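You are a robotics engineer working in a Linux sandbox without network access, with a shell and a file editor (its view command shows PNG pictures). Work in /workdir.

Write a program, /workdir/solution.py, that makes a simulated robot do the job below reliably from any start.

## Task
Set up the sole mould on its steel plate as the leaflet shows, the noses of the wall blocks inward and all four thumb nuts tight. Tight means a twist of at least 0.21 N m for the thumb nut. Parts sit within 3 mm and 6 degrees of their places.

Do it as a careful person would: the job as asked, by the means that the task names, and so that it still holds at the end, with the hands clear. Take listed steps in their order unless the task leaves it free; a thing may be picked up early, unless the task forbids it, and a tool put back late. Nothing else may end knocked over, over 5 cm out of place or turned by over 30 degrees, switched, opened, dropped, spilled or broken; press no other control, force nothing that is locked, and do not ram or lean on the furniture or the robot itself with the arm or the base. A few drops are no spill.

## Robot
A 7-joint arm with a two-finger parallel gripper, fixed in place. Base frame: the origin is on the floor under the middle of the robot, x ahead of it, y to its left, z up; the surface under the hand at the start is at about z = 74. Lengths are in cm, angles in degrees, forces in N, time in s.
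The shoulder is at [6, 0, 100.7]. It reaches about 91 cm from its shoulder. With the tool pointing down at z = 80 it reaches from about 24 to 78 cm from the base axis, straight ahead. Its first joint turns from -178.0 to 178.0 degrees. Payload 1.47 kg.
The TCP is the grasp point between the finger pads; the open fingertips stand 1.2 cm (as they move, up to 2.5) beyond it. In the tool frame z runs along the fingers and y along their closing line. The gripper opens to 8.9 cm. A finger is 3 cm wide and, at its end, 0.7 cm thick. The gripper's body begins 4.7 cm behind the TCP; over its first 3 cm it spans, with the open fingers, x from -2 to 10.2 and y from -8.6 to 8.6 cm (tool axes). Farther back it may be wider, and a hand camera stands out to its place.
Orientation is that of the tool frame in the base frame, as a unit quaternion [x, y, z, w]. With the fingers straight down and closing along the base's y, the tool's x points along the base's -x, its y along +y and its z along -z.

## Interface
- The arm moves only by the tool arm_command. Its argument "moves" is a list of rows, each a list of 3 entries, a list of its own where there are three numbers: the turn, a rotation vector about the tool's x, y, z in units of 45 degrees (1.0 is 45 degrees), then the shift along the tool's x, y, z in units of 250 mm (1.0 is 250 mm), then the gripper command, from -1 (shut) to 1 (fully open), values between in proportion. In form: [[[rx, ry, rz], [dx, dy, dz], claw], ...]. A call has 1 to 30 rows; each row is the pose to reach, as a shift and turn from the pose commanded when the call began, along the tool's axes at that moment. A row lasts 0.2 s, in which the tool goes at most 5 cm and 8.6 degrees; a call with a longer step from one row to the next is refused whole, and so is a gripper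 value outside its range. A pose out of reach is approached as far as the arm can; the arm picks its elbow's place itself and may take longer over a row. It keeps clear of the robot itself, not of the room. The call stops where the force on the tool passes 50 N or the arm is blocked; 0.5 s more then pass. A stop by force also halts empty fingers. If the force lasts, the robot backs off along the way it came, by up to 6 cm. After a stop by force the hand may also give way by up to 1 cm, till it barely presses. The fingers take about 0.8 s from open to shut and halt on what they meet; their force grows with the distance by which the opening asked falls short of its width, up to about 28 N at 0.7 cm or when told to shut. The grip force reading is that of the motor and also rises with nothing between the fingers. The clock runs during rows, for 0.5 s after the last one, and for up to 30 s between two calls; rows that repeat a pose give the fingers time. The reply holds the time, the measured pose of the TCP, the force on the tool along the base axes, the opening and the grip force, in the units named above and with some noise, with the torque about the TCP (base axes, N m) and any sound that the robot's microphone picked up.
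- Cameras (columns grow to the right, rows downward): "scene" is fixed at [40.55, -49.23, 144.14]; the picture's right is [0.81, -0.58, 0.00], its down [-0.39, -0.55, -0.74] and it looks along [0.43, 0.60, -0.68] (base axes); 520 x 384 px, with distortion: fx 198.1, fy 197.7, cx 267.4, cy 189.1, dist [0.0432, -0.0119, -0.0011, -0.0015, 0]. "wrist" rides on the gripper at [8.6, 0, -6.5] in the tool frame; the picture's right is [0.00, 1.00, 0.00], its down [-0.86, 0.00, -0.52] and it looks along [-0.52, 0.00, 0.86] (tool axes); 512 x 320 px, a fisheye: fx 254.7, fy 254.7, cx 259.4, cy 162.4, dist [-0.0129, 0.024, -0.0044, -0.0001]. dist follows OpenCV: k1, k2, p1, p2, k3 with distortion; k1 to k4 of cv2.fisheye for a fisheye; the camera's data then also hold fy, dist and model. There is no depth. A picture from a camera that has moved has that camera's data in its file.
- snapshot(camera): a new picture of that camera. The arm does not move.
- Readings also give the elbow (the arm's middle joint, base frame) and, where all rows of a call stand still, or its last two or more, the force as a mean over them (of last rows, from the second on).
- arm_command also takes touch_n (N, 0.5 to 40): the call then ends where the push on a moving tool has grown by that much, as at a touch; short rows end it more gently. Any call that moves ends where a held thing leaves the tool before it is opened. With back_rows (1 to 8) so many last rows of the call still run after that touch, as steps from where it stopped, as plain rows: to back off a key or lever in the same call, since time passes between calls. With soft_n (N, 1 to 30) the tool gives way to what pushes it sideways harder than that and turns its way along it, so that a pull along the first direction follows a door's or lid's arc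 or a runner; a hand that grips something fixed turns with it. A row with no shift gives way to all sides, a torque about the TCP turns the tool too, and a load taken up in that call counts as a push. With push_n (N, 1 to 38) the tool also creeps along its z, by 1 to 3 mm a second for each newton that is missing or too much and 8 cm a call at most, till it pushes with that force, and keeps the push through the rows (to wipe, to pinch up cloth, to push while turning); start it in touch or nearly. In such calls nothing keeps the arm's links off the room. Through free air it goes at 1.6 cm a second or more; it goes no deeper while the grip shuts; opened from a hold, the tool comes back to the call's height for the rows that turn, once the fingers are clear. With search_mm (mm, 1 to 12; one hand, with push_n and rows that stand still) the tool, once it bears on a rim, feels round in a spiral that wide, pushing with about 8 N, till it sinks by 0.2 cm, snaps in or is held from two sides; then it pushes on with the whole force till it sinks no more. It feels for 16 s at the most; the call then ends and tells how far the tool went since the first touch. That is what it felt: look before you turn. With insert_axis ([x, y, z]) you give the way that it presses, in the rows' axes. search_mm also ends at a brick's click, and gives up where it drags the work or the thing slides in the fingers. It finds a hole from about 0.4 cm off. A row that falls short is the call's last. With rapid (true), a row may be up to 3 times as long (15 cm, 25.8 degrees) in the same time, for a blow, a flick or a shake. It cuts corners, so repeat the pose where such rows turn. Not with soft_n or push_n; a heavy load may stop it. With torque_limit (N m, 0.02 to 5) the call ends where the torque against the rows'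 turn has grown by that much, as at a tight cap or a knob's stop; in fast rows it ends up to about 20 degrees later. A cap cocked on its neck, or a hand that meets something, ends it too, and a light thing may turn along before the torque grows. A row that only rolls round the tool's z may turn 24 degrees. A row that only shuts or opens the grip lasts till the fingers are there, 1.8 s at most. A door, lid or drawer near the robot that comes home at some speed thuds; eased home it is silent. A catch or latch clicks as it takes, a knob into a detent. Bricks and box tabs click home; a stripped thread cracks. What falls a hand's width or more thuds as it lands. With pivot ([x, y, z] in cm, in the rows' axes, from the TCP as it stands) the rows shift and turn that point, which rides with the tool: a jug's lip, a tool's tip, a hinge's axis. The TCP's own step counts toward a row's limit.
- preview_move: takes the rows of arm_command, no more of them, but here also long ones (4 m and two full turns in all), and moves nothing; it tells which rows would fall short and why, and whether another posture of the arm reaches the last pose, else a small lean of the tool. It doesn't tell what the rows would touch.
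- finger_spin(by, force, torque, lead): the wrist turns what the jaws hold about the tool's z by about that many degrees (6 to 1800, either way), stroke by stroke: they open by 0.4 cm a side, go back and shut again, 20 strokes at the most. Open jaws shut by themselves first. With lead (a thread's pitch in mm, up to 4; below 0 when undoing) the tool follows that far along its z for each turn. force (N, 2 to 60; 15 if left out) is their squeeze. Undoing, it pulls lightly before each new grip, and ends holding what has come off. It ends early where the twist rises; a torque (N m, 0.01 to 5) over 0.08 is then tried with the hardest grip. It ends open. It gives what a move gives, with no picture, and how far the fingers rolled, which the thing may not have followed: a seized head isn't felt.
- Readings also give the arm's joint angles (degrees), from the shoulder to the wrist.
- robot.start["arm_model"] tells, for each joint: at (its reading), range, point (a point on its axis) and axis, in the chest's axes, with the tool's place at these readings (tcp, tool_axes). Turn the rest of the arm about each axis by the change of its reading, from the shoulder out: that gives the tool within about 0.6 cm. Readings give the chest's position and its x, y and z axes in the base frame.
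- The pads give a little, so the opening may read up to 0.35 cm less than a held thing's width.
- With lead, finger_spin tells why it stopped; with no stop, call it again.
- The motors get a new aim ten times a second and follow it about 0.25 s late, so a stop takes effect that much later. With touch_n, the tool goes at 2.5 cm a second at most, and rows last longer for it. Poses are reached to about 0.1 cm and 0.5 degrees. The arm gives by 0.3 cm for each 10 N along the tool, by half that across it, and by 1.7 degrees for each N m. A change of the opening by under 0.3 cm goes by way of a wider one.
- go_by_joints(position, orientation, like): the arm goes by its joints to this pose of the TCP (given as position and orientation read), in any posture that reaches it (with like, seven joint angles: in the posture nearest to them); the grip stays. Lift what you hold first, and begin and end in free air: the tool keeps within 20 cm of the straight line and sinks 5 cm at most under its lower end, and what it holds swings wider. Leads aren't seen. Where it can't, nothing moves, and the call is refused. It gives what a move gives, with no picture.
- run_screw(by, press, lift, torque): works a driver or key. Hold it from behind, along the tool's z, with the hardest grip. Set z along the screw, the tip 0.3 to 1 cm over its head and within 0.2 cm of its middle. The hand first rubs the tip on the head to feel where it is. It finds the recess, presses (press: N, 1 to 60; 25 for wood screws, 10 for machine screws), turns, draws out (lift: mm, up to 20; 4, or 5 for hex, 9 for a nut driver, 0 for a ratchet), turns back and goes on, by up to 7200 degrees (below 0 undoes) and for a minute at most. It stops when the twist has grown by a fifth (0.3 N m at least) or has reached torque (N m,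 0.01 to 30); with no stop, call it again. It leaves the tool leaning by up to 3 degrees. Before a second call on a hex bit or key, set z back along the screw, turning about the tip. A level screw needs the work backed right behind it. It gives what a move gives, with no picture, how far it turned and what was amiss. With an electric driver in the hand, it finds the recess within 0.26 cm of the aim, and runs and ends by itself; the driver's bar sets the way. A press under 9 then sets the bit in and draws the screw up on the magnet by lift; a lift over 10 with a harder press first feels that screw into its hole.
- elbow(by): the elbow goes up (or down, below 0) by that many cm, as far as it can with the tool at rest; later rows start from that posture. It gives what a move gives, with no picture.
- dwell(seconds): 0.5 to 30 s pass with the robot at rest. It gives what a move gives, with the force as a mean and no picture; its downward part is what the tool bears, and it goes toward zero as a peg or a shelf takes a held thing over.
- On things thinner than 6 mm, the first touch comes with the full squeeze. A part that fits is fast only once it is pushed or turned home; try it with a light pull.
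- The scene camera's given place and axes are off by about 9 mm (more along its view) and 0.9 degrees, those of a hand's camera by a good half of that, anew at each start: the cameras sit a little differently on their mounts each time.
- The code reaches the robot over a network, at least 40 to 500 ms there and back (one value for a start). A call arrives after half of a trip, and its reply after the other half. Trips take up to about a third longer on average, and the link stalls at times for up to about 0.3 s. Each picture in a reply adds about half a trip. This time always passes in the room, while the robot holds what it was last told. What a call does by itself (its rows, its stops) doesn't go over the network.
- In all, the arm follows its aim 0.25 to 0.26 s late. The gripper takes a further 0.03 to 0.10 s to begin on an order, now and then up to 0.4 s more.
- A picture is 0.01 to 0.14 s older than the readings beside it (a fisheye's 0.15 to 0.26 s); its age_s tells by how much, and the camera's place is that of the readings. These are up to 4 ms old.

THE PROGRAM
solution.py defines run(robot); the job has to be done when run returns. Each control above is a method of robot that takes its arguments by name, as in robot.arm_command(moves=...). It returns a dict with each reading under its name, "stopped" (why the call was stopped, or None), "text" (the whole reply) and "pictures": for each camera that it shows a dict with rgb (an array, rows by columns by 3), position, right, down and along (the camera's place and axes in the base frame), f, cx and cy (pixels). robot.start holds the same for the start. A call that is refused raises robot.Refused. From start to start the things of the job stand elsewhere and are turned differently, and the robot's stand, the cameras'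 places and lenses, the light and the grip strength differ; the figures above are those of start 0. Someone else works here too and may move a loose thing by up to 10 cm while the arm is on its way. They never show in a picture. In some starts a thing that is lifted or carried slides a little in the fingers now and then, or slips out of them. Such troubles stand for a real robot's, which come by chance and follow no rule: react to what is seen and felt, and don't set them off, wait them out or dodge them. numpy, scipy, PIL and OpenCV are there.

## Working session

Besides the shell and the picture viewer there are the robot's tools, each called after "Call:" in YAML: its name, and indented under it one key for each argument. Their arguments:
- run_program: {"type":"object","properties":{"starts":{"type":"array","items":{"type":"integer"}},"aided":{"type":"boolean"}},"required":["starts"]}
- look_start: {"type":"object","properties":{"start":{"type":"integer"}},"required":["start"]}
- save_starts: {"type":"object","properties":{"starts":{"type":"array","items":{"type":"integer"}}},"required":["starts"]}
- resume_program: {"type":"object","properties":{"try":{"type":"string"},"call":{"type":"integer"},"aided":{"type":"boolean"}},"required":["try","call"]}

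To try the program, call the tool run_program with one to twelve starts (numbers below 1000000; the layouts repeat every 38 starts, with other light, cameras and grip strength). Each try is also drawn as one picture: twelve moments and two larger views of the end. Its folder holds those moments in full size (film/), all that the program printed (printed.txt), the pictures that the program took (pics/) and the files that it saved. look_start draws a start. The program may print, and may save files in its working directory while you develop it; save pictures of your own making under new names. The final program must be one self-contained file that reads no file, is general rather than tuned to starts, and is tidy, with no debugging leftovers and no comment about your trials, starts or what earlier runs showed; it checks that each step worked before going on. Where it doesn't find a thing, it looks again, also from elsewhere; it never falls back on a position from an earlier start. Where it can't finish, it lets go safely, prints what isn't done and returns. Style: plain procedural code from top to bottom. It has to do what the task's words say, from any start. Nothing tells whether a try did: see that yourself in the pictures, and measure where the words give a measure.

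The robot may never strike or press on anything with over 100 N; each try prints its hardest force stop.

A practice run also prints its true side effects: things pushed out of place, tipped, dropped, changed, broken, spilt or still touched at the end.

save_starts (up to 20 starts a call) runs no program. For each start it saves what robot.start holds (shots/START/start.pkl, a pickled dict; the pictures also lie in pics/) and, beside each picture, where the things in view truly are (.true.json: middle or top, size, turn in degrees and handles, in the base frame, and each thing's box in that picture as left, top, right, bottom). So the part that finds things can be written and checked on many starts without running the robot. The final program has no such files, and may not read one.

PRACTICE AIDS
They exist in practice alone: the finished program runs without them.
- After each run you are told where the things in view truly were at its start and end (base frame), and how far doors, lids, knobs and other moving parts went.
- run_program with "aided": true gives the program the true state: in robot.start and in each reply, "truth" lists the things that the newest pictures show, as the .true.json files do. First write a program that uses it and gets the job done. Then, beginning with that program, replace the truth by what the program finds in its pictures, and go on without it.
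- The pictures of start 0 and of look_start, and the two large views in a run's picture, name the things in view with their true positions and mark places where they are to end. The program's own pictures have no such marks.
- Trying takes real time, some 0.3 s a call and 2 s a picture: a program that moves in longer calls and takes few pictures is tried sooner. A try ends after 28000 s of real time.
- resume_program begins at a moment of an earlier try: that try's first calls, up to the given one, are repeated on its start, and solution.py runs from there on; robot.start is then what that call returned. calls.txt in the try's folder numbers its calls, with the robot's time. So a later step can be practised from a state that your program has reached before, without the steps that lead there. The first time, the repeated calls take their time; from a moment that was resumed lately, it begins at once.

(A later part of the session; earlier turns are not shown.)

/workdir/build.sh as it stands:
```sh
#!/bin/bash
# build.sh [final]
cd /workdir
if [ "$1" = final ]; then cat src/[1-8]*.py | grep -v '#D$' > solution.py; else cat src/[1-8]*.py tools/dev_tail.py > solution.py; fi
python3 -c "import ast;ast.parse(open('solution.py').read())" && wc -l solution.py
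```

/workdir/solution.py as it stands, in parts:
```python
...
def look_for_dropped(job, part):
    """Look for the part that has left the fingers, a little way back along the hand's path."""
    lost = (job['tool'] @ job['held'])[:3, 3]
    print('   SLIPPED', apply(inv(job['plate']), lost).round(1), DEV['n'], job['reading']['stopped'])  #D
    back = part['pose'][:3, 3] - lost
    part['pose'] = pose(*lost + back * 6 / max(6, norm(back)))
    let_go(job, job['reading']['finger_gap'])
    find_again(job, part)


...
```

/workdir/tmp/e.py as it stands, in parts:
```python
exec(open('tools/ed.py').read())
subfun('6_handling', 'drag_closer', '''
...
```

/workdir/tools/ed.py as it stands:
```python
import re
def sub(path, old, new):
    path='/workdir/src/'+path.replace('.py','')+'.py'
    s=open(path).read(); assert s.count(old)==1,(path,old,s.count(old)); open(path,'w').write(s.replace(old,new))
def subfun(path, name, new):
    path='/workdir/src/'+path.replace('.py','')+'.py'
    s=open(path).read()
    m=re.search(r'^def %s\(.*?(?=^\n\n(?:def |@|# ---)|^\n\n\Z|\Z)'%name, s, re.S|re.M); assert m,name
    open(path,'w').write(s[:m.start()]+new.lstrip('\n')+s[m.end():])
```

Call:
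run_program:
  starts: [71,74,40,45,51]

```text
start 71: the program ran to its end; ended at 1347 s after 473 calls; force stops 0; side effects: none; picture: runs/032_start71/film.png
truly, at the start (base frame, cm): mould plate middle [54.7, 28.5, 77.1], turned -46.0 degrees; sole bed middle [38.2, 17.3, 74.6], turned 135.0 degrees; arch pad middle [18.2, 40.5, 74.7], turned 30.0 degrees; heel pad middle [25.2, 60.8, 75.4], turned -160.0 degrees; toe pad middle [91.9, 11.8, 75.4], turned -141.0 degrees; red wall block middle [62.5, -3.7, 75.4], turned -73.0 degrees; blue wall block middle [74.7, 4.8, 75.4], turned 169.0 degrees; green wall block middle [80.8, -3.9, 75.4], turned -5.0 degrees; slotted cover middle [73.7, 14.6, 75.4], turned 44.0 degrees; red wall block middle [48.6, 54.0, 75.4], turned 45.0 degrees; blue wall block middle [11.9, 46.3, 75.4], turned -141.0 degrees; green wall block middle [12.3, 63.0, 75.4], turned 70.0 degrees; slotted cover middle [33.7, 48.8, 75.4], turned 36.0 degrees; thumb nut middle [21.3, 35.7, 74.7], turned 164.0 degrees; thumb nut middle [8.9, 52.3, 74.7], turned 1.0 degrees; thumb nut middle [56.5, 1.9, 74.7], turned -106.0 degrees
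truly, at the end (base frame, cm): mould plate middle [54.7, 28.5, 77.1], turned -46.0 degrees; sole bed middle [54.6, 28.6, 76.0], turned -46.0 degrees; arch pad middle [53.3, 29.9, 76.6], turned -46.0 degrees; heel pad middle [46.5, 37.1, 76.8], turned -46.0 degrees; toe pad middle [62.8, 20.0, 76.8], turned -47.0 degrees; red wall block middle [55.9, 36.1, 76.8], turned -48.0 degrees; blue wall block middle [50.3, 24.4, 76.8], turned 133.0 degrees; green wall block middle [53.1, 20.7, 76.8], turned 133.0 degrees; slotted cover middle [59.8, 33.4, 78.6], turned -46.0 degrees; red wall block middle [47.0, 27.6, 76.8], turned 133.0 degrees; blue wall block middle [59.1, 32.7, 76.8], turned -47.0 degrees; green wall block middle [62.6, 29.6, 76.8], turned -45.0 degrees; slotted cover middle [49.6, 23.8, 78.6], turned -47.0 degrees; thumb nut middle [53.7, 39.7, 79.8], turned 91.0 degrees; thumb nut middle [55.7, 17.3, 79.8], turned -64.0 degrees; thumb nut middle [65.8, 27.0, 79.8], turned -124.0 degrees
The mould is set up and its four thumb nuts are tight.
real 2467 s, cpu 65 s, 473 calls

start 74: the program ran to its end; ended at 1462 s after 492 calls; force stops 0; side effects: none; picture: runs/032_start74/film.png
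truly, at the start (base frame, cm): mould plate middle [49.8, 38.7, 77.1], turned -45.0 degrees; sole bed middle [42.0, 18.0, 74.6], turned 121.0 degrees; arch pad middle [7.1, 46.7, 74.7], turned 26.0 degrees; heel pad middle [25.2, 67.0, 75.4], turned 8.0 degrees; toe pad middle [89.6, 11.6, 75.4], turned -167.0 degrees; red wall block middle [79.6, 28.9, 75.4], turned -72.0 degrees; blue wall block middle [80.4, -2.0, 75.4], turned 10.0 degrees; green wall block middle [63.7, 3.1, 75.4], turned 60.0 degrees; slotted cover middle [66.2, 16.4, 75.4], turned 53.0 degrees; red wall block middle [14.4, 48.5, 75.4], turned -129.0 degrees; blue wall block middle [22.7, 44.3, 75.4], turned -76.0 degrees; green wall block middle [7.1, 58.7, 75.4], turned 27.0 degrees; slotted cover middle [32.9, 56.1, 75.4], turned 44.0 degrees; thumb nut middle [24.8, 28.6, 74.7], turned -106.0 degrees; thumb nut middle [16.3, 57.1, 74.7], turned -168.0 degrees; thumb nut middle [55.8, 5.9, 74.7], turned -79.0 degrees
truly, at the end (base frame, cm): mould plate middle [49.8, 38.7, 77.1], turned -45.0 degrees; sole bed middle [49.8, 38.7, 76.0], turned -45.0 degrees; arch pad middle [48.5, 39.9, 76.6], turned -45.0 degrees; heel pad middle [41.5, 47.1, 76.8], turned -44.0 degrees; toe pad middle [58.0, 30.3, 76.8], turned -46.0 degrees; red wall block middle [42.2, 37.7, 76.8], turned 135.0 degrees; blue wall block middle [45.4, 34.4, 76.8], turned 134.0 degrees; green wall block middle [57.6, 40.0, 76.8], turned -46.0 degrees; slotted cover middle [44.8, 33.8, 78.6], turned -45.0 degrees; red wall block middle [50.8, 46.3, 76.8], turned -45.0 degrees; blue wall block middle [54.1, 43.1, 76.8], turned -45.0 degrees; green wall block middle [48.4, 30.9, 76.8], turned 134.0 degrees; slotted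 cover middle [54.8, 43.7, 78.6], turned -45.0 degrees; thumb nut middle [48.5, 49.9, 79.8], turned -134.0 degrees; thumb nut middle [38.6, 40.0, 79.8], turned -64.0 degrees; thumb nut middle [60.9, 37.4, 79.8], turned 127.0 degrees
The mould is set up and its four thumb nuts are tight.
real 2584 s, cpu 57 s, 492 calls

start 40: the program ran to its end; ended at 1425 s after 546 calls; force stops 0; side effects: none; picture: runs/032_start40/film.png
truly, at the start (base frame, cm): mould plate middle [47.9, 35.4, 77.1], turned 136.0 degrees; sole bed middle [39.6, 19.1, 74.6], turned 133.0 degrees; arch pad middle [51.6, 50.4, 74.7], turned -43.0 degrees; heel pad middle [11.5, 63.8, 75.4], turned 106.0 degrees; toe pad middle [83.3, 29.0, 75.4], turned 177.0 degrees; red wall block middle [87.9, 11.0, 75.4], turned -45.0 degrees; blue wall block middle [55.0, -0.4, 75.4], turned 30.0 degrees; green wall block middle [63.0, 6.5, 75.4], turned 54.0 degrees; slotted cover middle [62.3, 17.3, 75.4], turned 51.0 degrees; red wall block middle [27.2, 31.6, 75.4], turned -178.0 degrees; blue wall block middle [31.7, 63.1, 75.4], turned -100.0 degrees; green wall block middle [17.3, 48.3, 75.4], turned 113.0 degrees; slotted cover middle [29.7, 49.8, 75.4], turned 49.0 degrees; thumb nut middle [0.2, 52.3, 74.7], turned 172.0 degrees; thumb nut middle [25.4, 54.5, 74.7], turned -136.0 degrees; thumb nut middle [75.9, 11.7, 74.7], turned 76.0 degrees
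truly, at the end (base frame, cm): mould plate middle [47.9, 35.4, 77.1], turned 136.0 degrees; sole bed middle [47.9, 35.3, 76.0], turned 136.0 degrees; arch pad middle [49.2, 34.0, 76.6], turned -44.0 degrees; heel pad middle [56.4, 27.2, 76.8], turned 136.0 degrees; toe pad middle [39.4, 43.5, 76.8], turned 136.0 degrees; red wall block middle [55.4, 36.6, 76.8], turned -44.0 degrees; blue wall block middle [43.7, 31.0, 76.8], turned 136.0 degrees; green wall block middle [49.1, 43.2, 76.8], turned -44.0 degrees; slotted cover middle [43.1, 30.3, 78.6], turned -44.0 degrees; red wall block middle [47.0, 27.7, 76.8], turned 136.0 degrees; blue wall block middle [52.1, 39.8, 76.8], turned -44.0 degrees; green wall block middle [40.1, 34.0, 76.8], turned 135.0 degrees; slotted cover middle [52.8, 40.3, 78.6], turned -44.0 degrees; thumb nut middle [46.4, 46.5, 79.8], turned 95.0 degrees; thumb nut middle [36.7, 36.4, 79.8], turned -166.0 degrees; thumb nut middle [59.1, 34.3, 79.8], turned 85.0 degrees
The mould is set up and its four thumb nuts are tight.
real 2438 s, cpu 67 s, 546 calls

start 45: the program ran to its end; ended at 1308 s after 440 calls; force stops 0; side effects: none; picture: runs/032_start45/film.png
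truly, at the start (base frame, cm): mould plate middle [52.5, -8.2, 77.1], turned -95.0 degrees; sole bed middle [29.9, -6.4, 74.6], turned 88.0 degrees; arch pad middle [28.1, 15.5, 74.7], turned 77.0 degrees; heel pad middle [56.9, 43.6, 75.4], turned -137.0 degrees; toe pad middle [52.7, -48.2, 75.4], turned -53.0 degrees; red wall block middle [30.8, -48.9, 75.4], turned -50.0 degrees; blue wall block middle [41.9, -52.3, 75.4], turned -93.0 degrees; green wall block middle [63.4, -38.9, 75.4], turned -144.0 degrees; slotted cover middle [48.5, -29.9, 75.4], turned 0.0 degrees; red wall block middle [37.6, 18.4, 75.4], turned -46.0 degrees; blue wall block middle [38.2, 26.9, 75.4], turned 35.0 degrees; green wall block middle [27.6, 40.4, 75.4], turned 105.0 degrees; slotted cover middle [54.6, 18.7, 75.4], turned -29.0 degrees; thumb nut middle [39.3, 43.3, 74.7], turned -7.0 degrees; thumb nut middle [37.7, 11.8, 74.7], turned 178.0 degrees; thumb nut middle [30.1, -25.6, 74.7], turned 173.0 degrees
truly, at the end (base frame, cm): mould plate middle [52.5, -8.2, 77.1], turned -95.0 degrees; sole bed middle [52.4, -8.2, 76.0], turned -95.0 degrees; arch pad middle [52.5, -6.4, 76.6], turned -95.0 degrees; heel pad middle [53.4, 3.5, 76.8], turned -94.0 degrees; toe pad middle [51.4, -19.9, 76.8], turned -95.0 degrees; red wall block middle [46.7, -3.1, 76.8], turned 85.0 degrees; blue wall block middle [46.3, -7.7, 76.8], turned 85.0 degrees; green wall block middle [58.5, -13.4, 76.8], turned -94.0 degrees; slotted cover middle [59.5, -8.8, 78.6], turned -95.0 degrees; red wall block middle [59.0, -4.2, 76.8], turned -94.0 degrees; blue wall block middle [58.6, -8.7, 76.8], turned -95.0 degrees; green wall block middle [45.6, -12.3, 76.8], turned 84.0 degrees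; slotted cover middle [45.5, -7.7, 78.6], turned -95.0 degrees; thumb nut middle [44.7, -16.4, 79.8], turned -131.0 degrees; thumb nut middle [60.2, 0.0, 79.8], turned 148.0 degrees; thumb nut middle [58.7, -17.6, 79.8], turned -170.0 degrees
The mould is set up and its four thumb nuts are tight.
real 2300 s, cpu 47 s, 440 calls

start 51: the program ran to its end; ended at 1426 s after 516 calls; force stops 0; side effects: none; picture: runs/032_start51/film.png
truly, at the start (base frame, cm): mould plate middle [46.7, 38.8, 77.1], turned 117.0 degrees; sole bed middle [35.6, 20.8, 74.6], turned 136.0 degrees; arch pad middle [12.9, 55.3, 74.7], turned 90.0 degrees; heel pad middle [22.1, 65.5, 75.4], turned 42.0 degrees; toe pad middle [79.2, 18.4, 75.4], turned -37.0 degrees; red wall block middle [55.0, 6.3, 75.4], turned -159.0 degrees; blue wall block middle [75.1, 8.5, 75.4], turned 134.0 degrees; green wall block middle [68.7, -7.9, 75.4], turned -152.0 degrees; slotted cover middle [67.1, 20.3, 75.4], turned 55.0 degrees; red wall block middle [10.4, 67.6, 75.4], turned -49.0 degrees; blue wall block middle [42.4, 73.9, 75.4], turned -93.0 degrees; green wall block middle [3.3, 51.5, 75.4], turned 23.0 degrees; slotted cover middle [32.4, 58.3, 75.4], turned 46.0 degrees; thumb nut middle [22.0, 48.3, 74.7], turned -73.0 degrees; thumb nut middle [30.5, 72.0, 74.7], turned -137.0 degrees; thumb nut middle [48.6, 11.4, 74.7], turned -37.0 degrees
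truly, at the end (base frame, cm): mould plate middle [46.7, 38.8, 77.1], turned 117.0 degrees; sole bed middle [46.7, 38.7, 76.0], turned 117.0 degrees; arch pad middle [47.5, 37.1, 76.6], turned 117.0 degrees; heel pad middle [52.1, 28.3, 76.8], turned 116.0 degrees; toe pad middle [41.3, 49.2, 76.8], turned 117.0 degrees; red wall block middle [43.3, 31.8, 76.8], turned 116.0 degrees; blue wall block middle [41.3, 35.9, 76.8], turned 117.0 degrees; green wall block middle [50.4, 45.8, 76.8], turned -62.0 degrees; slotted cover middle [52.9, 42.0, 78.6], turned 117.0 degrees; red wall block middle [54.2, 37.5, 76.8], turned -63.0 degrees; blue wall block middle [52.1, 41.5, 76.8], turned -64.0 degrees; green wall block middle [38.8, 39.9, 76.8], turned 117.0 degrees; slotted cover middle [40.5, 35.5, 78.6], turned 117.0 degrees; thumb nut middle [36.5, 43.4, 79.8], turned -95.0 degrees; thumb nut middle [48.9, 49.8, 79.8], turned -34.0 degrees; thumb nut middle [44.5, 27.8, 79.8], turned -65.0 degrees
The mould is set up and its four thumb nuts are tight.
real 2395 s, cpu 68 s, 516 calls
```

```bash
cd /workdir; for s in 71 74 40 45 51; do echo == $s; grep -E 'SLIPPED|NO GRIP|STOP|FOUND|fetch|search|untwine|sound|heard|reach|MISSING' runs/032_start$s/log.txt | cut -c1-190; done
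```

```text
== 71
   untwine [ 58. -28.  27. 150.  26.  27. -19.] [ 84. -28.   0. 150.   0.  24.   0.] [ 82. -25.   2. 150.   1.  24.  -0.] 23
   untwine [ 32.  34. -25.  81.  22.  38. -12.] [14. 34.  0. 81.  0. 36. -0.] [12. 32.  2. 82. -2. 35.  1.] 36
LOOSE [('slott', 0.81, 0.96), ('blue ', 0.76, 0.97), ('red w', 0.75, 0.98), ('green', 0.75, 0.98), ('sole ', 0.77, 0.94), ('thumb', 0.77, 0.93), ('toe p', 0.82, 0.86), ('thumb', 0.74, 0.95),
   untwine [ 34.  -5.  39. 133.   4.  51.  40.] [ 74.  -5.   0. 133.   0.  51.  43.] [ 72.  -4.   2. 133.   0.  51.  43.] 65
   search [-0.07 -0.09 -0.01 -0.16  0.13  0.33] [0.1, -1.3, 1.0] 82 stopped in row 3: it sank and bears again, or is held from two sides; the commanded pose is now the measured one
toe pad [91.8 11.7 74. ] r 86.6 tilt 0 ((3.15, 0, 0), 0, 42, 1.2, 0) 20.1 fetch 106
   untwine [ 18.  23. -25. 100.  11.  59.  62.] [ -4.  23.   0. 100.   0.  58.  69.] [ -2.  21.  -1. 100.  -0.  58.  70.] 149
   untwine [ 34.  40.  26.  78. -22.  54.  20.] [52. 40.  0. 78.  0. 52.  7.] [52. 38.  0. 79. -2. 52.  9.] 170
   untwine [  9.  51. -25.  55.  20.  77. 100.] [ -4.  51.   0.  55.   0.  75. 108.] [ -3.  49.  -2.  56.   1.  75. 108.] 210
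   FOUND blue wall block [74.8 -2.5 75.3] tilt 2 0.8 212 
   untwine [ 39.   5.  44. 124.  -4.  52.  47.] [ 83.   5.   0. 124.   0.  52.  44.] [ 70.   4.  13. 124.  -1.  52.  44.] 216
blue wall block [74.9 -2.4 73.9] r 68.9 tilt 2 ((0, 0, 90), 180, 0, 0, 0) 12.3 fetch 236
   untwine [ 19.  20. -25. 104.  10.  58.  36.] [ -3.  20.   0. 104.   0.  57.  43.] [ -3.  19.  -1. 104.   0.  57.  43.] 259
   untwine [ 61.  41.  34.  77. -23.  70.  28.] [84. 41.  0. 77.  0. 66. 15.] [83. 36.  2. 78. -1. 66. 16.] 280
   search [ 0.08 -0.01  0.73 -0.43 -0.39  0.11] [0.6, 0.6, 0.6] 409 stopped in row 3: it sank and bears again, or is held from two sides; the commanded pose is now the measured one
   search [ 0.13 -0.04  0.63 -0.78 -0.02 -1.42] [0.7, -0.5, -1.3] 436 stopped in row 3: it sank and bears again, or is held from two sides; the commanded pose is now the measured one
   untwine [ 52.  17.  39. 111. -13.  56.  23.] [ 87.  17.   0. 111.   0.  55.  14.] [ 85.  14.   2. 111.  -1.  55.  14.] 448
== 74
   untwine [ 19.   9.  22. 126.  -8.  20.   5.] [ 41.   9.   0. 126.   0.  20.  -0.] [ 37.   8.   4. 126.  -1.  20.   0.] 5
   untwine [  25.   23.   24.   98.  -10.   62. -120.] [  45.   23.    0.   98.    0.   61. -126.] [  42.   22.    3.   98.   -1.   61. -126.] 10
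   untwine [ 56.  -1. -23. 135.   7.  22.  76.] [ 34.  -1.   0. 135.   0.  21.  82.] [ 56.  -1. -23. 135.   7.  22.  76.] 18
   untwine [ 57.  23. -23.  98.  10.  61. 120.] [ 38.  23.   0.  98.   0.  60. 126.] [ 38.  21.   0.  98.  -0.  60. 127.] 21
   untwine [ 50.  -8.  39. 133.  12.  23.  -9.] [ 89.  -8.   0. 133.   0.  22.  -0.] [ 89.  -6.   0. 133.  -0.  23.   0.] 26
   untwine [ 42.  33. -26.  84.  21.  37. -12.] [22. 33.  0. 84.  0. 35.  0.] [24. 30. -2. 84.  1. 35.  0.] 39
LOOSE [('toe p', 0.82, 0.94), ('red w', 0.77, 0.97), ('slott', 0.78, 0.94), ('blue ', 0.73, 0.97), ('red w', 0.76, 0.92), ('heel ', 0.81, 0.86), ('blue ', 0.69, 1.0), ('thumb', 0.74, 0.93), 
   search [-0.29 -0.02  0.07  0.59 -2.46  0.6 ] [-2.2, -3.4, 10.2] 66 
   untwine [ 54.   5.  36. 123.  -4.  52.  65.] [ 89.   5.   0. 123.   0.  52.  62.] [ 84.   4.   5. 123.  -0.  52.  62.] 73
   search [ 0.08 -0.14 -0.01 -0.25 -0.05  0.38] [-0.6, -0.2, 0.6] 91 stopped in row 3: it sank and bears again, or is held from two sides; the commanded pose is now the measured one
toe pad [89.6 11.8 74. ] r 84.5 tilt 0 ((3.15, 0, 0), 0, 24, 1.2, 0) 18.8 fetch 115
   untwine [-14.  -2.  28. 131.   1.  52.  14.] [ 14.  -2.   0. 131.   0.  52.  15.] [  7.  -2.   7. 131.   0.  52.  14.] 138
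   untwine [ 48.  11.  34. 117.  -8.  54.  35.] [ 80.  11.   0. 117.   0.  54.  29.] [ 78.   9.   3. 118.  -0.  54.  30.] 159
  #169 STOP arm_command stopped in row 9: the held thing left the tool; the commanded pose is now the measured one
   SLIPPED [-19.1  -3.    6.3] 169 stopped in row 9: the held thing left the tool; the commanded pose is now the measured one
   FOUND red wall block [19.4 49.9 75.4] tilt 0 0.93 184 
   search [-0.12 -0.08  0.   -0.22  0.02  1.41] [-0.2, -1.1, 0.6] 203 stopped in row 3: it sank and bears again, or is held from two sides; the commanded pose is now the measured one
red wall block [79.6 29.  74. ] r 79.1 tilt 0 ((0.3, 0, 0), 180, 24, 0, 0) 13.8 fetch 206
   untwine [  7.  64. -30.  34.  28.  80. -19.] [ -2.  64.   0.  36.   0.  78. -12.] [ -2.  61.   0.  36.   1.  77. -12.] 271
   search [-0.12  0.01  0.03 -0.13  0.32  0.36] [-0.5, 0.5, 0.6] 309 stopped in row 3: it sank and bears again, or is held from two sides; the commanded pose is now the measured one
   untwine [ 72.  28.  21.  93. -11.  62.  68.] [89. 28.  0. 93.  0. 61. 62.] [87. 26.  2. 93. -0. 61. 62.] 315
   search [ 0.13 -0.02  0.88  1.08 -1.12  0.26] [0.6, 1.1, -0.4] 422 stopped in row 3: it sank and bears again, or is held from two sides; the commanded pose is now the measured one
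   untwine [ 56.  28.  29.  94. -15.  62.   0.] [ 80.  28.   0.  94.   0.  60. -10.] [78. 25.  2. 95. -1. 60. -9.] 434
   untwine [ 21.  35. -31.  84.  19.  66.   2.] [-2. 35.  0. 84.  0. 64. 13.] [-1. 32. -2. 85.  0. 64. 13.] 464
   search [ 0.04 -0.04  0.62  0.14 -0.48 -0.75] [-0.6, -1.3, 1.1] 482 stopped in row 3: it sank and bears again, or is held from two sides; the commanded pose is now the measured one
== 40
   untwine [  19.   13.   26.  111.   -7.   57. -121.] [  43.   13.    0.  111.    0.   57. -126.] [  41.   12.    2.  111.   -1.   57. -126.] 9
   untwine [ 66. -16.  26. 141.  15.  22. -11.] [ 91. -16.   0. 141.   0.  22.   0.] [ 90. -15.   1. 142.  -0.  22.   0.] 24
   untwine [ 60.  13. -20. 110.   9.  27.  -6.] [ 41.  13.   0. 110.   0.  26.   0.] [ 40.  12.   0. 111.  -1.  26.   1.] 33
LOOSE [('red w', 0.78, 0.96), ('red w', 0.77, 0.97), ('sole ', 0.79, 0.94), ('arch ', 0.87, 0.81), ('toe p', 0.81, 0.86), ('heel ', 0.81, 0.86), ('thumb', 0.76, 0.92), ('blue ', 0.72, 0.97),
arch pad [51.6 50.4 74. ] r 68.0 tilt 0 ((0, 0, 90), 180, 18, 0, 0) 16.2 fetch 64
   untwine [ 30.  34.  23.  90. -20.  42.  13.] [48. 34.  0. 90.  0. 40.  1.] [47. 32.  1. 91. -1. 40.  2.] 67
   search [ 0.06 -0.12  0.02  1.31  0.03  0.35] [-1.5, 0.5, -0.3] 106 stopped in row 3: it sank and bears again, or is held from two sides; the commanded pose is now the measured one
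toe pad [83.4 28.9 74. ] r 82.6 tilt 0 ((-3.4, 4, 0), 0, 42, 0, 0) 21.0 fetch 130
   untwine [ 30.  63. -20.  51.  -3.  30.  32.] [18. 63.  0. 51.  0. 30. 21.] [ 28.  62. -17.  51.  -8.  30.  34.] 133
   untwine [ 63.  -3. -44. 131.  -2.  52.  49.] [ 18.  -3.   0. 131.   0.  52.  47.] [ 20.  -2.  -2. 131.  -0.  51.  47.] 153
red wall block [88.  10.9 74. ] r 82.7 tilt 0 ((0.3, 0, 0), 180, 42, 0, 0) 15.4 fetch 198
   untwine [ 20.  43. -23.  70.  17.  71.  -4.] [ 5. 43.  0. 70.  0. 69.  4.] [ 5. 41.  0. 70.  0. 70.  4.] 220
  #232 STOP arm_command stopped in row 10: the held thing left the tool; the commanded pose is now the measured one
   SLIPPED [-24.1  -2.1   6.1] 232 stopped in row 10: the held thing left the tool; the commanded pose is now the measured one
   untwine [  -2.   39.   23.   76.  -15.   68. -100.] [  13.   39.    0.   76.    0.   67. -108.] [  12.   37.    2.   76.   -1.   67. -108.] 238
   untwine [ 34.  42. -37.  75.  26.  70.  94.] [ 10.  42.   0.  75.   0.  67. 108.] [ 13.  37.  -4.  76.   3.  67. 107.] 247
   FOUND red wall block [69.4 13.1 75.4] tilt 0 0.92 249 
   untwine [ -2.  40.  21.  74. -14.  69. -32.] [ 12.  40.   0.  74.   0.  68. -40.] [ 11.  38.   2.  74.  -1.  68. -39.] 252
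   untwine [ 50.  38.  24.  81. -15.  52.  -5.] [ 68.  38.   0.  81.   0.  51. -13.] [ 65.  36.   3.  82.   1.  51. -14.] 296
   untwine [ 54.  10.  24. 117.  -6.  54. -32.] [ 77.  10.   0. 117.   0.  53. -36.] [ 73.   9.   4. 117.  -1.  54. -35.] 319
   untwine [ 29.  26. -27.  97.  13.  61. -56.] [  7.  26.   0.  97.   0.  60. -47.] [  6.  24.   1.  97.  -0.  60. -47.] 339
   untwine [ 21.  14. -20. 111.   6.  55. 103.] [  2.  14.   0. 111.   0.  55. 108.] [  4.  14.  -1. 111.   0.  55. 108.] 354
   FOUND green wall block [58.6  4.1 75.4] tilt 0 0.85 356 
   search [-0.05  0.04  0.   -0.19  0.12  1.21] [-0.9, -0.3, 1.1] 379 stopped in row 3: it sank and bears again, or is held from two sides; the commanded pose is now the measured one
   untwine [ 41.  21.  26. 104. -10.  58.  23.] [ 65.  21.   0. 104.   0.  58.  16.] [ 63.  19.   2. 104.  -0.  58.  16.] 407
   untwine [ 14.  34. -21.  83.  12.  65.   5.] [-2. 34.  0. 83.  0. 64. 12.] [-1. 33. -1. 84.  0. 64. 12.] 430
   untwine [ 46.  27.  29.  96. -15.  61.  19.] [71. 27.  0. 96.  0. 59. 10.] [69. 24.  2. 96. -1. 60. 10.] 460
   untwine [ 17.  61. -22.  37.  20.  84.   3.] [10. 61.  0. 37.  0. 83.  9.] [10. 60.  0. 37. -0. 83.  8.] 490
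   untwine [ 62.  19.  37. 109. -14.  57.  15.] [ 96.  19.   0. 109.   0.  56.   5.] [ 94.  15.   2. 109.  -1.  56.   6.] 517
   search [ 0.02 -0.06  0.54  0.1   0.09  0.08] [1.2, -0.1, 1.3] 536 stopped in row 3: it sank and bears again, or is held from two sides; the commanded pose is now the measured one
== 45
   untwine [ 50. -26. -34. 134. -25.  39.  18.] [ 12. -26.   0. 134.   0.  36.  -0.] [ 15. -21.  -3. 134.  -2.  36.   1.] 3
   untwine [ 21. -25.  30. 147.  27.  26. -19.] [ 50. -25.   0. 147.   0.  23.  -0.] [ 48. -22.   2. 148.   1.  23.  -1.] 24
   untwine [ 14.  -4. -22. 130.  -4.  23.   3.] [ -8.  -4.   0. 130.   0.  23.   0.] [  0.  -4.  -8. 130.  -2.  23.   1.] 33
   untwine [-34. -19. -28. 142. -20.  24.  15.] [-61. -19.   0. 142.   0.  23.   0.] [-60. -17.  -1. 143.  -1.  23.   1.] 42
LOOSE [('toe p', 0.83, 0.92), ('sole ', 0.8, 0.94), ('thumb', 0.75, 0.97), ('red w', 0.77, 0.94), ('red w', 0.75, 0.97), ('blue ', 0.75, 0.94), ('thumb', 0.74, 0.94), ('slott', 0.73, 0.95), 
   untwine [-45. -44.  24. 162.  18.  60.  55.] [-21. -44.   0. 162.   0.  58.  71.] [-21. -41.   1. 163.   0.  58.  71.] 45
   search [-0.08 -0.16  0.01 -0.23  0.05  0.28] [0.4, -0.2, 0.2] 86 stopped in row 3: it sank and bears again, or is held from two sides; the commanded pose is now the measured one
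   untwine [ 28.  53.  26.  53. -20.  78.  95.] [41. 53.  0. 53.  0. 76. 87.] [41. 50. -2. 53.  2. 76. 87.] 93
   untwine [-44.  20. -22. 104.   9.  58. -19.] [-63.  20.   0. 104.   0.  57. -13.] [-64.  19.   1. 104.  -1.  57. -13.] 158
   untwine [-23. -10.  62. 134.  11.  51.  -3.] [ 40. -10.   0. 134.   0.  50.   5.] [ 43.  -5.  -2. 134.  -0.  50.   6.] 180
   search [ 0.02  0.07  0.   -0.12  0.2   0.14] [-1.0, 0.2, 0.0] 197 stopped in row 3: it sank and bears again, or is held from two sides; the commanded pose is now the measured one
   untwine [-31.  41. -36.  78.  25.  69.  23.] [-56.  41.   0.  78.   0.  66.  37.] [-59.  36.   5.  78.  -3.  66.  39.] 204
   search [-0.06 -0.    0.03 -0.21  0.18  1.34] [0.1, 0.0, 0.6] 249 stopped in row 3: it sank and bears again, or is held from two sides; the commanded pose is now the measured one
   untwine [-18.  26.  86. 124. -31.  58. -21.] [ 62.  26.   0. 124.   0.  52. -44.] [ 38.   3.  24. 125.  -2.  52. -42.] 256
   untwine [-13.  15. -24. 111.   8.  55. -41.] [-35.  15.   0. 111.   0.  55. -35.] [-36.  14.   1. 112.   0.  55. -35.] 278
   untwine [  2. -26. -47. 146. -23.  55.  22.] [-47. -26.   0. 146.   0.  51.   3.] [-54. -18.   7. 147.   3.  51.   1.] 352
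   search [ 0.   -0.    0.73  0.53 -0.69  0.11] [0.6, 0.2, 0.7] 372 stopped in row 3: it sank and bears again, or is held from two sides; the commanded pose is now the measured one
   untwine [-26.  -5. -29. 133.  -3.  51.  -3.] [-55.  -5.   0. 133.   0.  51.  -5.] [-54.  -4.  -1. 133.  -0.  51.  -5.] 384
   untwine [ 30.  20.  26. 104. -10.  58.   5.] [ 53.  20.   0. 104.   0.  57.  -2.] [ 52.  18.   1. 104.   0.  57.  -2.] 413
== 51
   untwine [ 61.  20.  28. 103. -17.  29.  11.] [ 86.  20.   0. 103.   0.  28.  -0.] [ 84.  18.   2. 103.  -1.  28.   0.] 22
   untwine [ 40.  12. -23. 111.  10.  26.  -7.] [ 18.  12.   0. 111.   0.  26.  -0.] [ 19.  12.  -1. 111.   1.  27.  -1.] 35
LOOSE [('sole ', 0.77, 0.96), ('blue ', 0.76, 0.95), ('blue ', 0.76, 0.95), ('red w', 0.75, 0.95), ('red w', 0.76, 0.93), ('toe p', 0.74, 0.91), ('thumb', 0.7, 0.96), ('heel ', 0.76, 0.88), 
   untwine [  9. -16.  21. 144.   7.  51.  69.] [ 31. -16.   0. 144.   0.  51.  75.] [ 29. -15.   2. 144.   0.  51.  74.] 42
   untwine [ 85. -26. -28. 151. -15.  54. -91.] [  57.  -26.    0.  151.    0.   52. -103.] [  56.  -24.    0.  151.   -0.   52. -103.] 51
   untwine [ 19. -26.  24. 151.  13.  53.  92.] [ 43. -26.   0. 151.   0.  52. 103.] [ 41. -23.   2. 152.   1.  52. 102.] 60
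   FOUND sole bed [27.5 25.7 74.7] tilt 0 0.93 62 
   untwine [ 76. -25. -30. 150. -15.  53. -78.] [ 45. -25.   0. 150.   0.  51. -90.] [ 48. -22.  -3. 150.  -1.  51. -89.] 66
toe pad [79.2 18.3 74. ] r 75.4 tilt 0 ((-0.9, -3.8, 32), 180, 6, 0, 0) 15.6 fetch 131
   untwine [ 67.  53.  38.  57. -31.  78. -32.] [ 86.  53.   0.  57.   0.  74. -45.] [ 85.  48.   4.  57.  -3.  75. -43.] 199
   untwine [ 21.  57. -33.  47.  27.  82.  44.] [ 7. 57.  0. 47.  0. 79. 53.] [ 9. 54. -3. 48.  2. 79. 52.] 226
blue wall block [42.4 73.8 74. ] r 82.3 tilt 0 ((0, 0, 90), 180, 30, 0, 0) 28.3 fetch 250
   untwine [ 52.  66.  24.  40. -10.  50. -25.] [ 64.  66.   0.  40.   0.  50. -23.] [ 57.  64.  10.  41.   6.  49. -30.] 255
   untwine [ 86.  47. -22.  62.  16.  73.  39.] [73. 47.  0. 62.  0. 72. 46.] [73. 45.  2. 62. -1. 72. 47.] 275
   untwine [ 73.  12.  21. 114.  -5.  54.  73.] [ 93.  12.   0. 114.   0.  54.  69.] [ 87.  12.   6. 114.  -1.  54.  70.] 297
   untwine [  8.  38. -21.  78.  14.  68. -42.] [ -7.  38.   0.  78.   0.  67. -35.] [ -7.  36.   0.  78.  -0.  67. -35.] 321
   untwine [ 42.  13.  32. 115.  -8.  54.  21.] [ 72.  13.   0. 115.   0.  54.  15.] [ 70.  12.   2. 114.   0.  54.  15.] 411
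thumb nut [30.5 71.8 74. ] r 75.9 tilt 0 ((0, 0, 165), 0, -18, 0, 0) 14.2 fetch 464
   untwine [ 56.  35.  25.  83. -15.  66.  12.] [75. 35.  0. 83.  0. 65.  3.] [74. 33.  2. 83. -1. 65.  3.] 489
```

```bash
cd /workdir; for s in 71 74 40 45 51; do echo == $s; grep -E ' spin | spun ' runs/032_start$s/log.txt | cut -c1-260; done | head -70
```

```text
== 71
   spin 382 4.21 mean force: [-0.04, 0.05, 0.07] / fingers rolled: 1070.0 / strokes: 7
   spun [  0.03   0.06   0.39   0.51   0.34 144.76] 0.33
   spin 384 4.21 mean force: [-0.01, 0.13, -0.43] / fingers rolled: 900.0 / strokes: 6
   spun [ -0.02   0.05   0.13   0.1   -0.53 144.86] 0.02
   spin 386 4.25 mean force: [-0.15, -0.09, -0.18] / fingers rolled: 248.0 / strokes: 4 / stopped: the twist at the wrist rose to the torque asked for
   spun [  0.09   0.02   0.01   0.75   0.48 -49.29] -0.07
   spin 387 4.02 mean force: [-0.17, -0.02, -0.07] / fingers rolled: 1.0 / strokes: 2 / stopped: the twist at the wrist rose to the torque asked for
   spin 410 4.03 mean force: [-0.27, -0.18, 0.03] / fingers rolled: 1060.0 / strokes: 7
   spun [  -0.02   -0.06    0.5     0.65   -0.66 -160.66] 0.33
   spin 412 3.91 mean force: [-0.11, 0.1, 0.05] / fingers rolled: 900.0 / strokes: 6
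   spun [   0.01   -0.1    -0.01   -0.49   -0.02 -161.14] 0.02
   spin 414 3.91 mean force: [0.1, 0.18, 0.02] / fingers rolled: 222.0 / strokes: 4 / stopped: the twist at the wrist rose to the torque asked for
   spun [ 0.12  0.22 -0.07 -0.66  0.3  20.02] -0.06
   spin 415 4.01 mean force: [0.15, 0.08, 0.05] / fingers rolled: 40.0 / strokes: 2
   spin 437 4.14 mean force: [-0.15, -0.01, -0.12] / fingers rolled: 1060.0 / strokes: 7
   spun [   0.07   -0.05    0.2    -0.49   -1.47 -117.07] 0.26
   spin 439 3.96 mean force: [-0.05, 0.01, -0.18] / fingers rolled: 900.0 / strokes: 6
   spun [   0.04   -0.01   -0.14   -1.18   -0.8  -117.32] -0.05
   spin 441 3.95 mean force: [-0.01, 0.23, 0.26] / fingers rolled: 248.0 / strokes: 4 / stopped: the twist at the wrist rose to the torque asked for
   spun [ 0.12 -0.04 -0.05 -0.33  0.78 49.64] -0.14
   spin 442 4.03 mean force: [-0.06, -0.12, -0.21] / fingers rolled: 1.0 / strokes: 2 / stopped: the twist at the wrist rose to the torque asked for
   spin 464 4.01 mean force: [0.07, 0.02, -0.06] / fingers rolled: 1100.0 / strokes: 7
   spun [  0.15   0.15   0.47  -0.44  -0.18 114.12] 0.32
   spin 466 3.9 mean force: [-0.27, 0.04, 0.06] / fingers rolled: 900.0 / strokes: 6
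   spun [  0.08   0.1   -0.     0.04   0.45 113.78] 0.01
   spin 468 3.9 mean force: [0.02, 0.14, 0.15] / fingers rolled: 148.0 / strokes: 3 / stopped: the twist at the wrist rose to the torque asked for
   spun [  0.03   0.11  -0.03   0.43  -0.04 159.84] -0.05
   spin 469 4.03 mean force: [-0.02, -0.17, -0.02] / fingers rolled: 1.0 / strokes: 2 / stopped: the twist at the wrist rose to the torque asked for
== 74
   spin 392 3.99 mean force: [0.15, -0.13, 0.05] / fingers rolled: 1090.0 / strokes: 7
   spun [  0.04   0.09   0.39   1.39   0.33 169.54] 0.32
   spin 394 3.94 mean force: [-0.23, -0.02, -0.15] / fingers rolled: 890.0 / strokes: 6
   spun [  0.02   0.03   0.16   0.22   0.13 179.08] 0.01
   spin 396 3.94 mean force: [0.07, -0.02, -0.13] / fingers rolled: 221.0 / strokes: 4 / stopped: the twist at the wrist rose to the torque asked for
   spun [ 0.1  -0.17  0.04  1.1   0.11 11.13] -0.06
   spin 397 4.05 mean force: [-0.12, 0.0, 0.18] / fingers rolled: 1.0 / strokes: 2 / stopped: the twist at the wrist rose to the torque asked for
   spin 423 3.92 mean force: [0.25, -0.02, -0.36] / fingers rolled: 1080.0 / strokes: 7
   spun [   0.07    0.02    0.45    2.31    1.49 -135.34] 0.32
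   spin 425 3.92 mean force: [-0.19, 0.01, -0.09] / fingers rolled: 900.0 / strokes: 6
   spun [   0.07   -0.04    0.15    2.31    1.49 -135.96] 0.01
   spin 427 4.01 mean force: [0.21, 0.16, -0.19] / fingers rolled: 370.0 / strokes: 5 / stopped: the twist at the wrist rose to the torque asked for
   spun [ 0.05 -0.11 -0.26  1.4  -0.47 14.94] -0.12
   spin 428 3.85 mean force: [0.2, 0.02, -0.15] / fingers rolled: 1.0 / strokes: 2 / stopped: the twist at the wrist rose to the torque asked for
   spin 453 4.14 mean force: [-0.05, 0.03, -0.05] / fingers rolled: 1090.0 / strokes: 7
   spun [  0.11   0.02   0.74   0.38   0.82 124.27] 0.32
   spin 455 3.99 mean force: [-0.21, 0.01, 0.01] / fingers rolled: 900.0 / strokes: 6
   spun [  0.08   0.03   0.19   0.24   0.82 123.54] 0.01
   spin 457 3.92 mean force: [-0.03, -0.01, 0.03] / fingers rolled: 363.0 / strokes: 5 / stopped: the twist at the wrist rose to the torque asked for
   spun [  0.    -0.14   0.    -0.24   0.23 -84.76] -0.12
   spin 458 4.03 mean force: [-0.01, 0.11, -0.17] / fingers rolled: 1.0 / strokes: 2 / stopped: the twist at the wrist rose to the torque asked for
   spin 483 4.01 mean force: [-0.08, -0.13, -0.12] / fingers rolled: 1060.0 / strokes: 7
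   spun [   0.04    0.03    0.21    0.36    0.08 -115.8 ] 0.25
   spin 485 3.93 mean force: [0.02, 0.0, 0.06] / fingers rolled: 900.0 / strokes: 6
   spun [   0.06   -0.05    0.08    0.39    0.27 -116.16] -0.06
   spin 487 3.88 mean force: [-0.07, 0.09, 0.09] / fingers rolled: 220.0 / strokes: 4 / stopped: the twist at the wrist rose to the torque asked for
   spun [ 0.02 -0.11 -0.25  0.5  -0.65 13.23] -0.14
   spin 488 3.93 mean force: [-0.03, -0.25, -0.24] / fingers rolled: 40.0 / strokes: 1
== 40
   spin 449 3.92 mean force: [0.1, 0.04, 0.01] / fingers rolled: 1060.0 / strokes: 7
   spun [ 0.03 -0.2   0.4   0.11  0.23 64.72] 0.33
   spin 451 3.92 mean force: [0.18, 0.29, -0.07] / fingers rolled: 900.0 / strokes: 6
   spun [ 0.04 -0.22 -0.04 -0.6   0.76 64.35] 0.02
   spin 453 4.04 mean force: [0.12, -0.19, -0.16] / fingers rolled: 223.0 / strokes: 4 / stopped: the twist at the wrist rose to the torque asked for
   spun [   0.03    0.11    0.05    0.56   -0.76 -117.43] -0.06
   spin 454 4.04 mean force: [-0.16, 0.2, 0.02] / fingers rolled: 1.0 / strokes: 2 / stopped: the twist at the wrist rose to the torque asked for
   spin 478 3.92 mean force: [0.16, 0.15, -0.26] / fingers rolled: 1110.0 / strokes: 7
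   spun [  0.03   0.02   0.44   0.09  -1.16 -30.64] 0.31
   spin 480 4.01 mean force: [-0.13, 0.05, 0.08] / fingers rolled: 900.0 / strokes: 6
   spun [ -0.01   0.01  -0.13   0.06  -1.28 -31.84] 0.0
```

View /workdir/runs/032_start71/film.png

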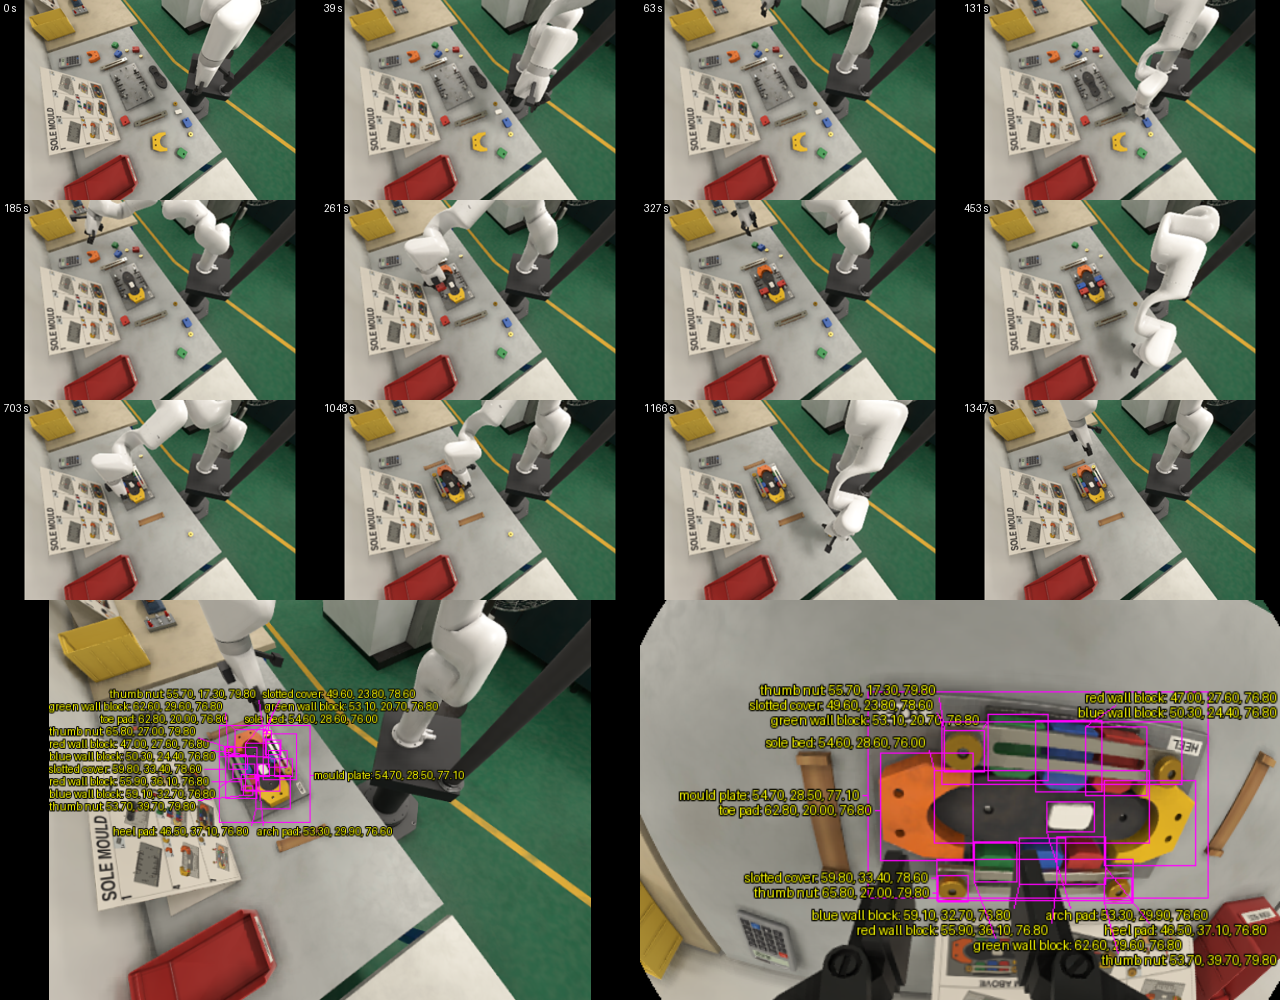

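```bash
cd /workdir; ls runs/032_start74 | head -20; sed -n '165,172p' runs/032_start74/calls.txt | cut -c1-250; cat runs/032_start74/printed.txt; ls runs/032_start74/film; du -sh runs; df -h /workdir | tail -1
```

```text
calls.txt
dev.pkl
film
film.png
log.txt
pics
printed.txt
solution.py
165 299.9 s arm_command
166 301.9 s arm_command
167 302.1 s snapshot
168 303.5 s arm_command
169 305.9 s arm_command
170 307.4 s arm_command
171 308.9 s arm_command
172 311.4 s arm_command
The mould is set up and its four thumb nuts are tight.
real 2584 s, cpu 57 s, 492 calls
00_0s.png
01_37s.png
02_102s.png
03_158s.png
04_218s.png
05_307s.png
06_381s.png
07_526s.png
08_777s.png
09_1044s.png
10_1263s.png
11_1462s.png
1014M	runs
/dev/vda        252G  2.5G   79G   4% /
```

```bash
cd /workdir; for s in 71 74 40 45 51; do echo == $s; grep -E ' placed | hold ' runs/032_start$s/log.txt | python3 -c "
import sys,re
pl=[];ho=[]
for l in sys.stdin:
    m=re.search(r'placed \[(.*?)\] ([\d.]+) (\d+)',l)
    if m:
        v=list(map(float,m.group(1).split())); pl.append((round((v[0]**2+v[1]**2)**.5,2),v[2],float(m.group(2))))
    m=re.search(r'hold ([\d.]+) \[\s*([-\d.e]+)\s+([-\d.e]+)\s*\] ([\d.]+)',l)
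    if m:
        s,z,p,b=map(float,m.groups())
        if b>s+0.15 and (abs(z)>0.17 or abs(p)>4) or s<0.4: print(l.rstrip())
print(len(pl), pl)
"; done
```

```text
== 71
16 [(0.09, 0.01, 0.93), (0.13, 0.14, 1.0), (0.06, 0.17, 0.84), (0.03, 0.08, 0.84), (0.07, 0.11, 0.87), (0.1, -0.02, 1.0), (0.05, 0.07, 0.99), (0.07, 0.02, 0.92), (0.04, 0.12, 0.98), (0.06, 0.02, 1.0), (0.01, 0.1, 0.92), (0.09, -0.01, 0.92), (0.06, -0.02, 0.94), (0.01, -0.01, 0.92), (0.06, -0.03, 0.96), (0.03, 0.07, 1.0)]
== 74
   hold 0.17 [0.33 0.72] 0.42 131 7.34
   hold 0.16 [ 0.35 -0.07] 0.88 326 4.61
16 [(0.07, -0.03, 0.87), (0.14, 0.08, 1.0), (0.03, -0.04, 0.81), (0.05, 0.04, 0.78), (0.07, 0.06, 0.99), (0.1, 0.01, 0.94), (0.04, -0.01, 0.98), (0.17, -0.03, 1.0), (0.09, 0.06, 0.98), (0.1, -0.05, 0.94), (0.1, -0.04, 0.89), (0.03, -0.07, 0.89), (0.06, -0.01, 0.96), (0.04, 0.0, 0.86), (0.05, -0.06, 0.86), (0.04, -0.0, 0.94)]
== 40
   hold 0.15 [0.04 0.08] 0.13 146 2.44
   hold 0.13 [ 0.44 -0.1 ] 0.88 287 5.38
16 [(0.19, 0.12, 0.85), (0.17, 0.11, 1.0), (0.04, -0.02, 0.82), (0.12, 0.08, 0.77), (0.05, -0.04, 0.91), (0.02, 0.06, 0.97), (0.14, 0.03, 1.0), (0.1, 0.06, 0.97), (0.09, -0.02, 0.99), (0.03, 0.01, 0.97), (0.09, -0.1, 0.9), (0.1, -0.03, 0.92), (0.04, -0.04, 0.96), (0.01, 0.06, 0.98), (0.04, -0.01, 0.88), (0.04, -0.03, 0.92)]
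== 45
16 [(0.04, -0.06, 0.91), (0.17, 0.06, 1.0), (0.07, 0.03, 0.78), (0.09, -0.03, 0.78), (0.07, 0.02, 0.97), (0.16, -0.08, 0.85), (0.04, -0.01, 0.99), (0.11, -0.02, 0.99), (0.02, -0.02, 0.98), (0.06, -0.01, 0.98), (0.08, -0.04, 0.91), (0.1, -0.13, 0.93), (0.03, 0.07, 0.96), (0.03, -0.01, 0.88), (0.04, -0.05, 0.98), (0.01, -0.04, 0.88)]
== 51
   hold 0.06 [ 0.43 -0.54] 0.75 287 5.39
16 [(0.05, -0.01, 0.99), (0.04, 0.11, 1.0), (0.08, -0.06, 0.86), (0.05, 0.02, 0.77), (0.12, -0.06, 0.94), (0.03, 0.01, 1.0), (0.14, -0.05, 0.98), (0.09, -0.0, 0.96), (0.11, 0.02, 1.0), (0.07, 0.0, 0.97), (0.13, -0.09, 0.97), (0.06, -0.19, 0.9), (0.03, -0.02, 0.82), (0.02, -0.03, 0.88), (0.04, -0.02, 0.84), (0.04, -0.02, 0.96)]
```

```bash
cd /workdir; python3 - <<'E'
exec(open('tools/ed.py').read())
sub('7_steps', """    lost = (job['tool'] @ job['held'])[:3, 3]
""", """    print(f"The {part['name']} slipped out of the fingers; looking for it.")
    lost = (job['tool'] @ job['held'])[:3, 3]
""")
E
rm -rf src_032; cp -r src src_032
./build.sh final; awk 'length>120' solution.py; grep -n 'print\|DEV\|true_offset\|traceback\|extra(' solution.py
python3 - <<'E'
import ast,re
src=open('/workdir/solution.py').read()
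t=ast.parse(src)
names=[n.name for n in t.body if isinstance(n,(ast.FunctionDef,ast.ClassDef))]
for n in t.body:
    if isinstance(n,ast.Assign):
        for tg in n.targets:
            names+= [x.id for x in ast.walk(tg) if isinstance(x,ast.Name)]
    if isinstance(n,(ast.Import,ast.ImportFrom)): names+=[a.asname or a.name for a in n.names]
for n in names:
    if len(re.findall(r'\b%s\b'%n,src))<2: print('unused',n)
import builtins
g={}
exec(src,g)
import dis,types
def walk(c):
    for i in dis.get_instructions(c):
        if i.opname=='LOAD_GLOBAL' and i.argval not in g and not hasattr(builtins,i.argval): print('undefined',i.argval,c.co_name)
    for k in c.co_consts:
        if isinstance(k,types.CodeType): walk(k)
walk(compile(src,'s','exec'))
# unused locals
for f in ast.walk(t):
    if isinstance(f,ast.FunctionDef):
        st={x.id for x in ast.walk(f) if isinstance(x,ast.Name) and isinstance(x.ctx,ast.Store)}|{a.arg for a in f.args.args}
        ld={x.id for x in ast.walk(f) if isinstance(x,ast.Name) and isinstance(x.ctx,ast.Load)}
        if st-ld-{'_'}: print(f.name, st-ld-{'_'})
E
cat > tools/check.py <<'E'
"""check.py < text : end positions of a run reply relative to the plate"""
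import sys,re,numpy as np
g={}; exec(open('/workdir/src/1_geometry.py').read()+open('/workdir/src/2_things.py').read(),g)
for line in sys.stdin:
    items=re.findall(r'([a-z ]+) middle \[(.*?)\], turned (-?[\d.]+)',line)
    if not items: continue
    items=[(n.strip(),np.array(eval(p)),float(y)) for n,p,y in items]
    P=g['pose'](*items[0][1][:2],75.4,items[0][2]); worst=[0,0,0]
    for n,p,y in items[1:]:
        k=g['KINDS'][n]; loc=g['apply'](np.linalg.inv(P),p)-[0,0,k['shape']['height']/2]
        d=min((loc-pl[:3,3] for pl in k['places']),key=np.linalg.norm)
        t=0 if n=='thumb nut' else abs((y-items[0][2]+90)%180-90)
        worst=np.maximum(worst,[np.linalg.norm(d[:2]),abs(d[2]),t])
    print(line[:3],len(items)-1,'worst xy, z, turn',np.round(worst,2))
E
```

```text
1471 solution.py
653:    """Points all over the leaning leaflet, from the printed features that stand high behind the plate."""
1412:    print(f"The {part['name']} slipped out of the fingers; looking for it.")
1468:        print('The mould is set up and its four thumb nuts are tight.')
1470:        print(f'Stopped: {trouble}. Not fitted: {", ".join(name for name, _ in job["to do"])}.')
unused run
```

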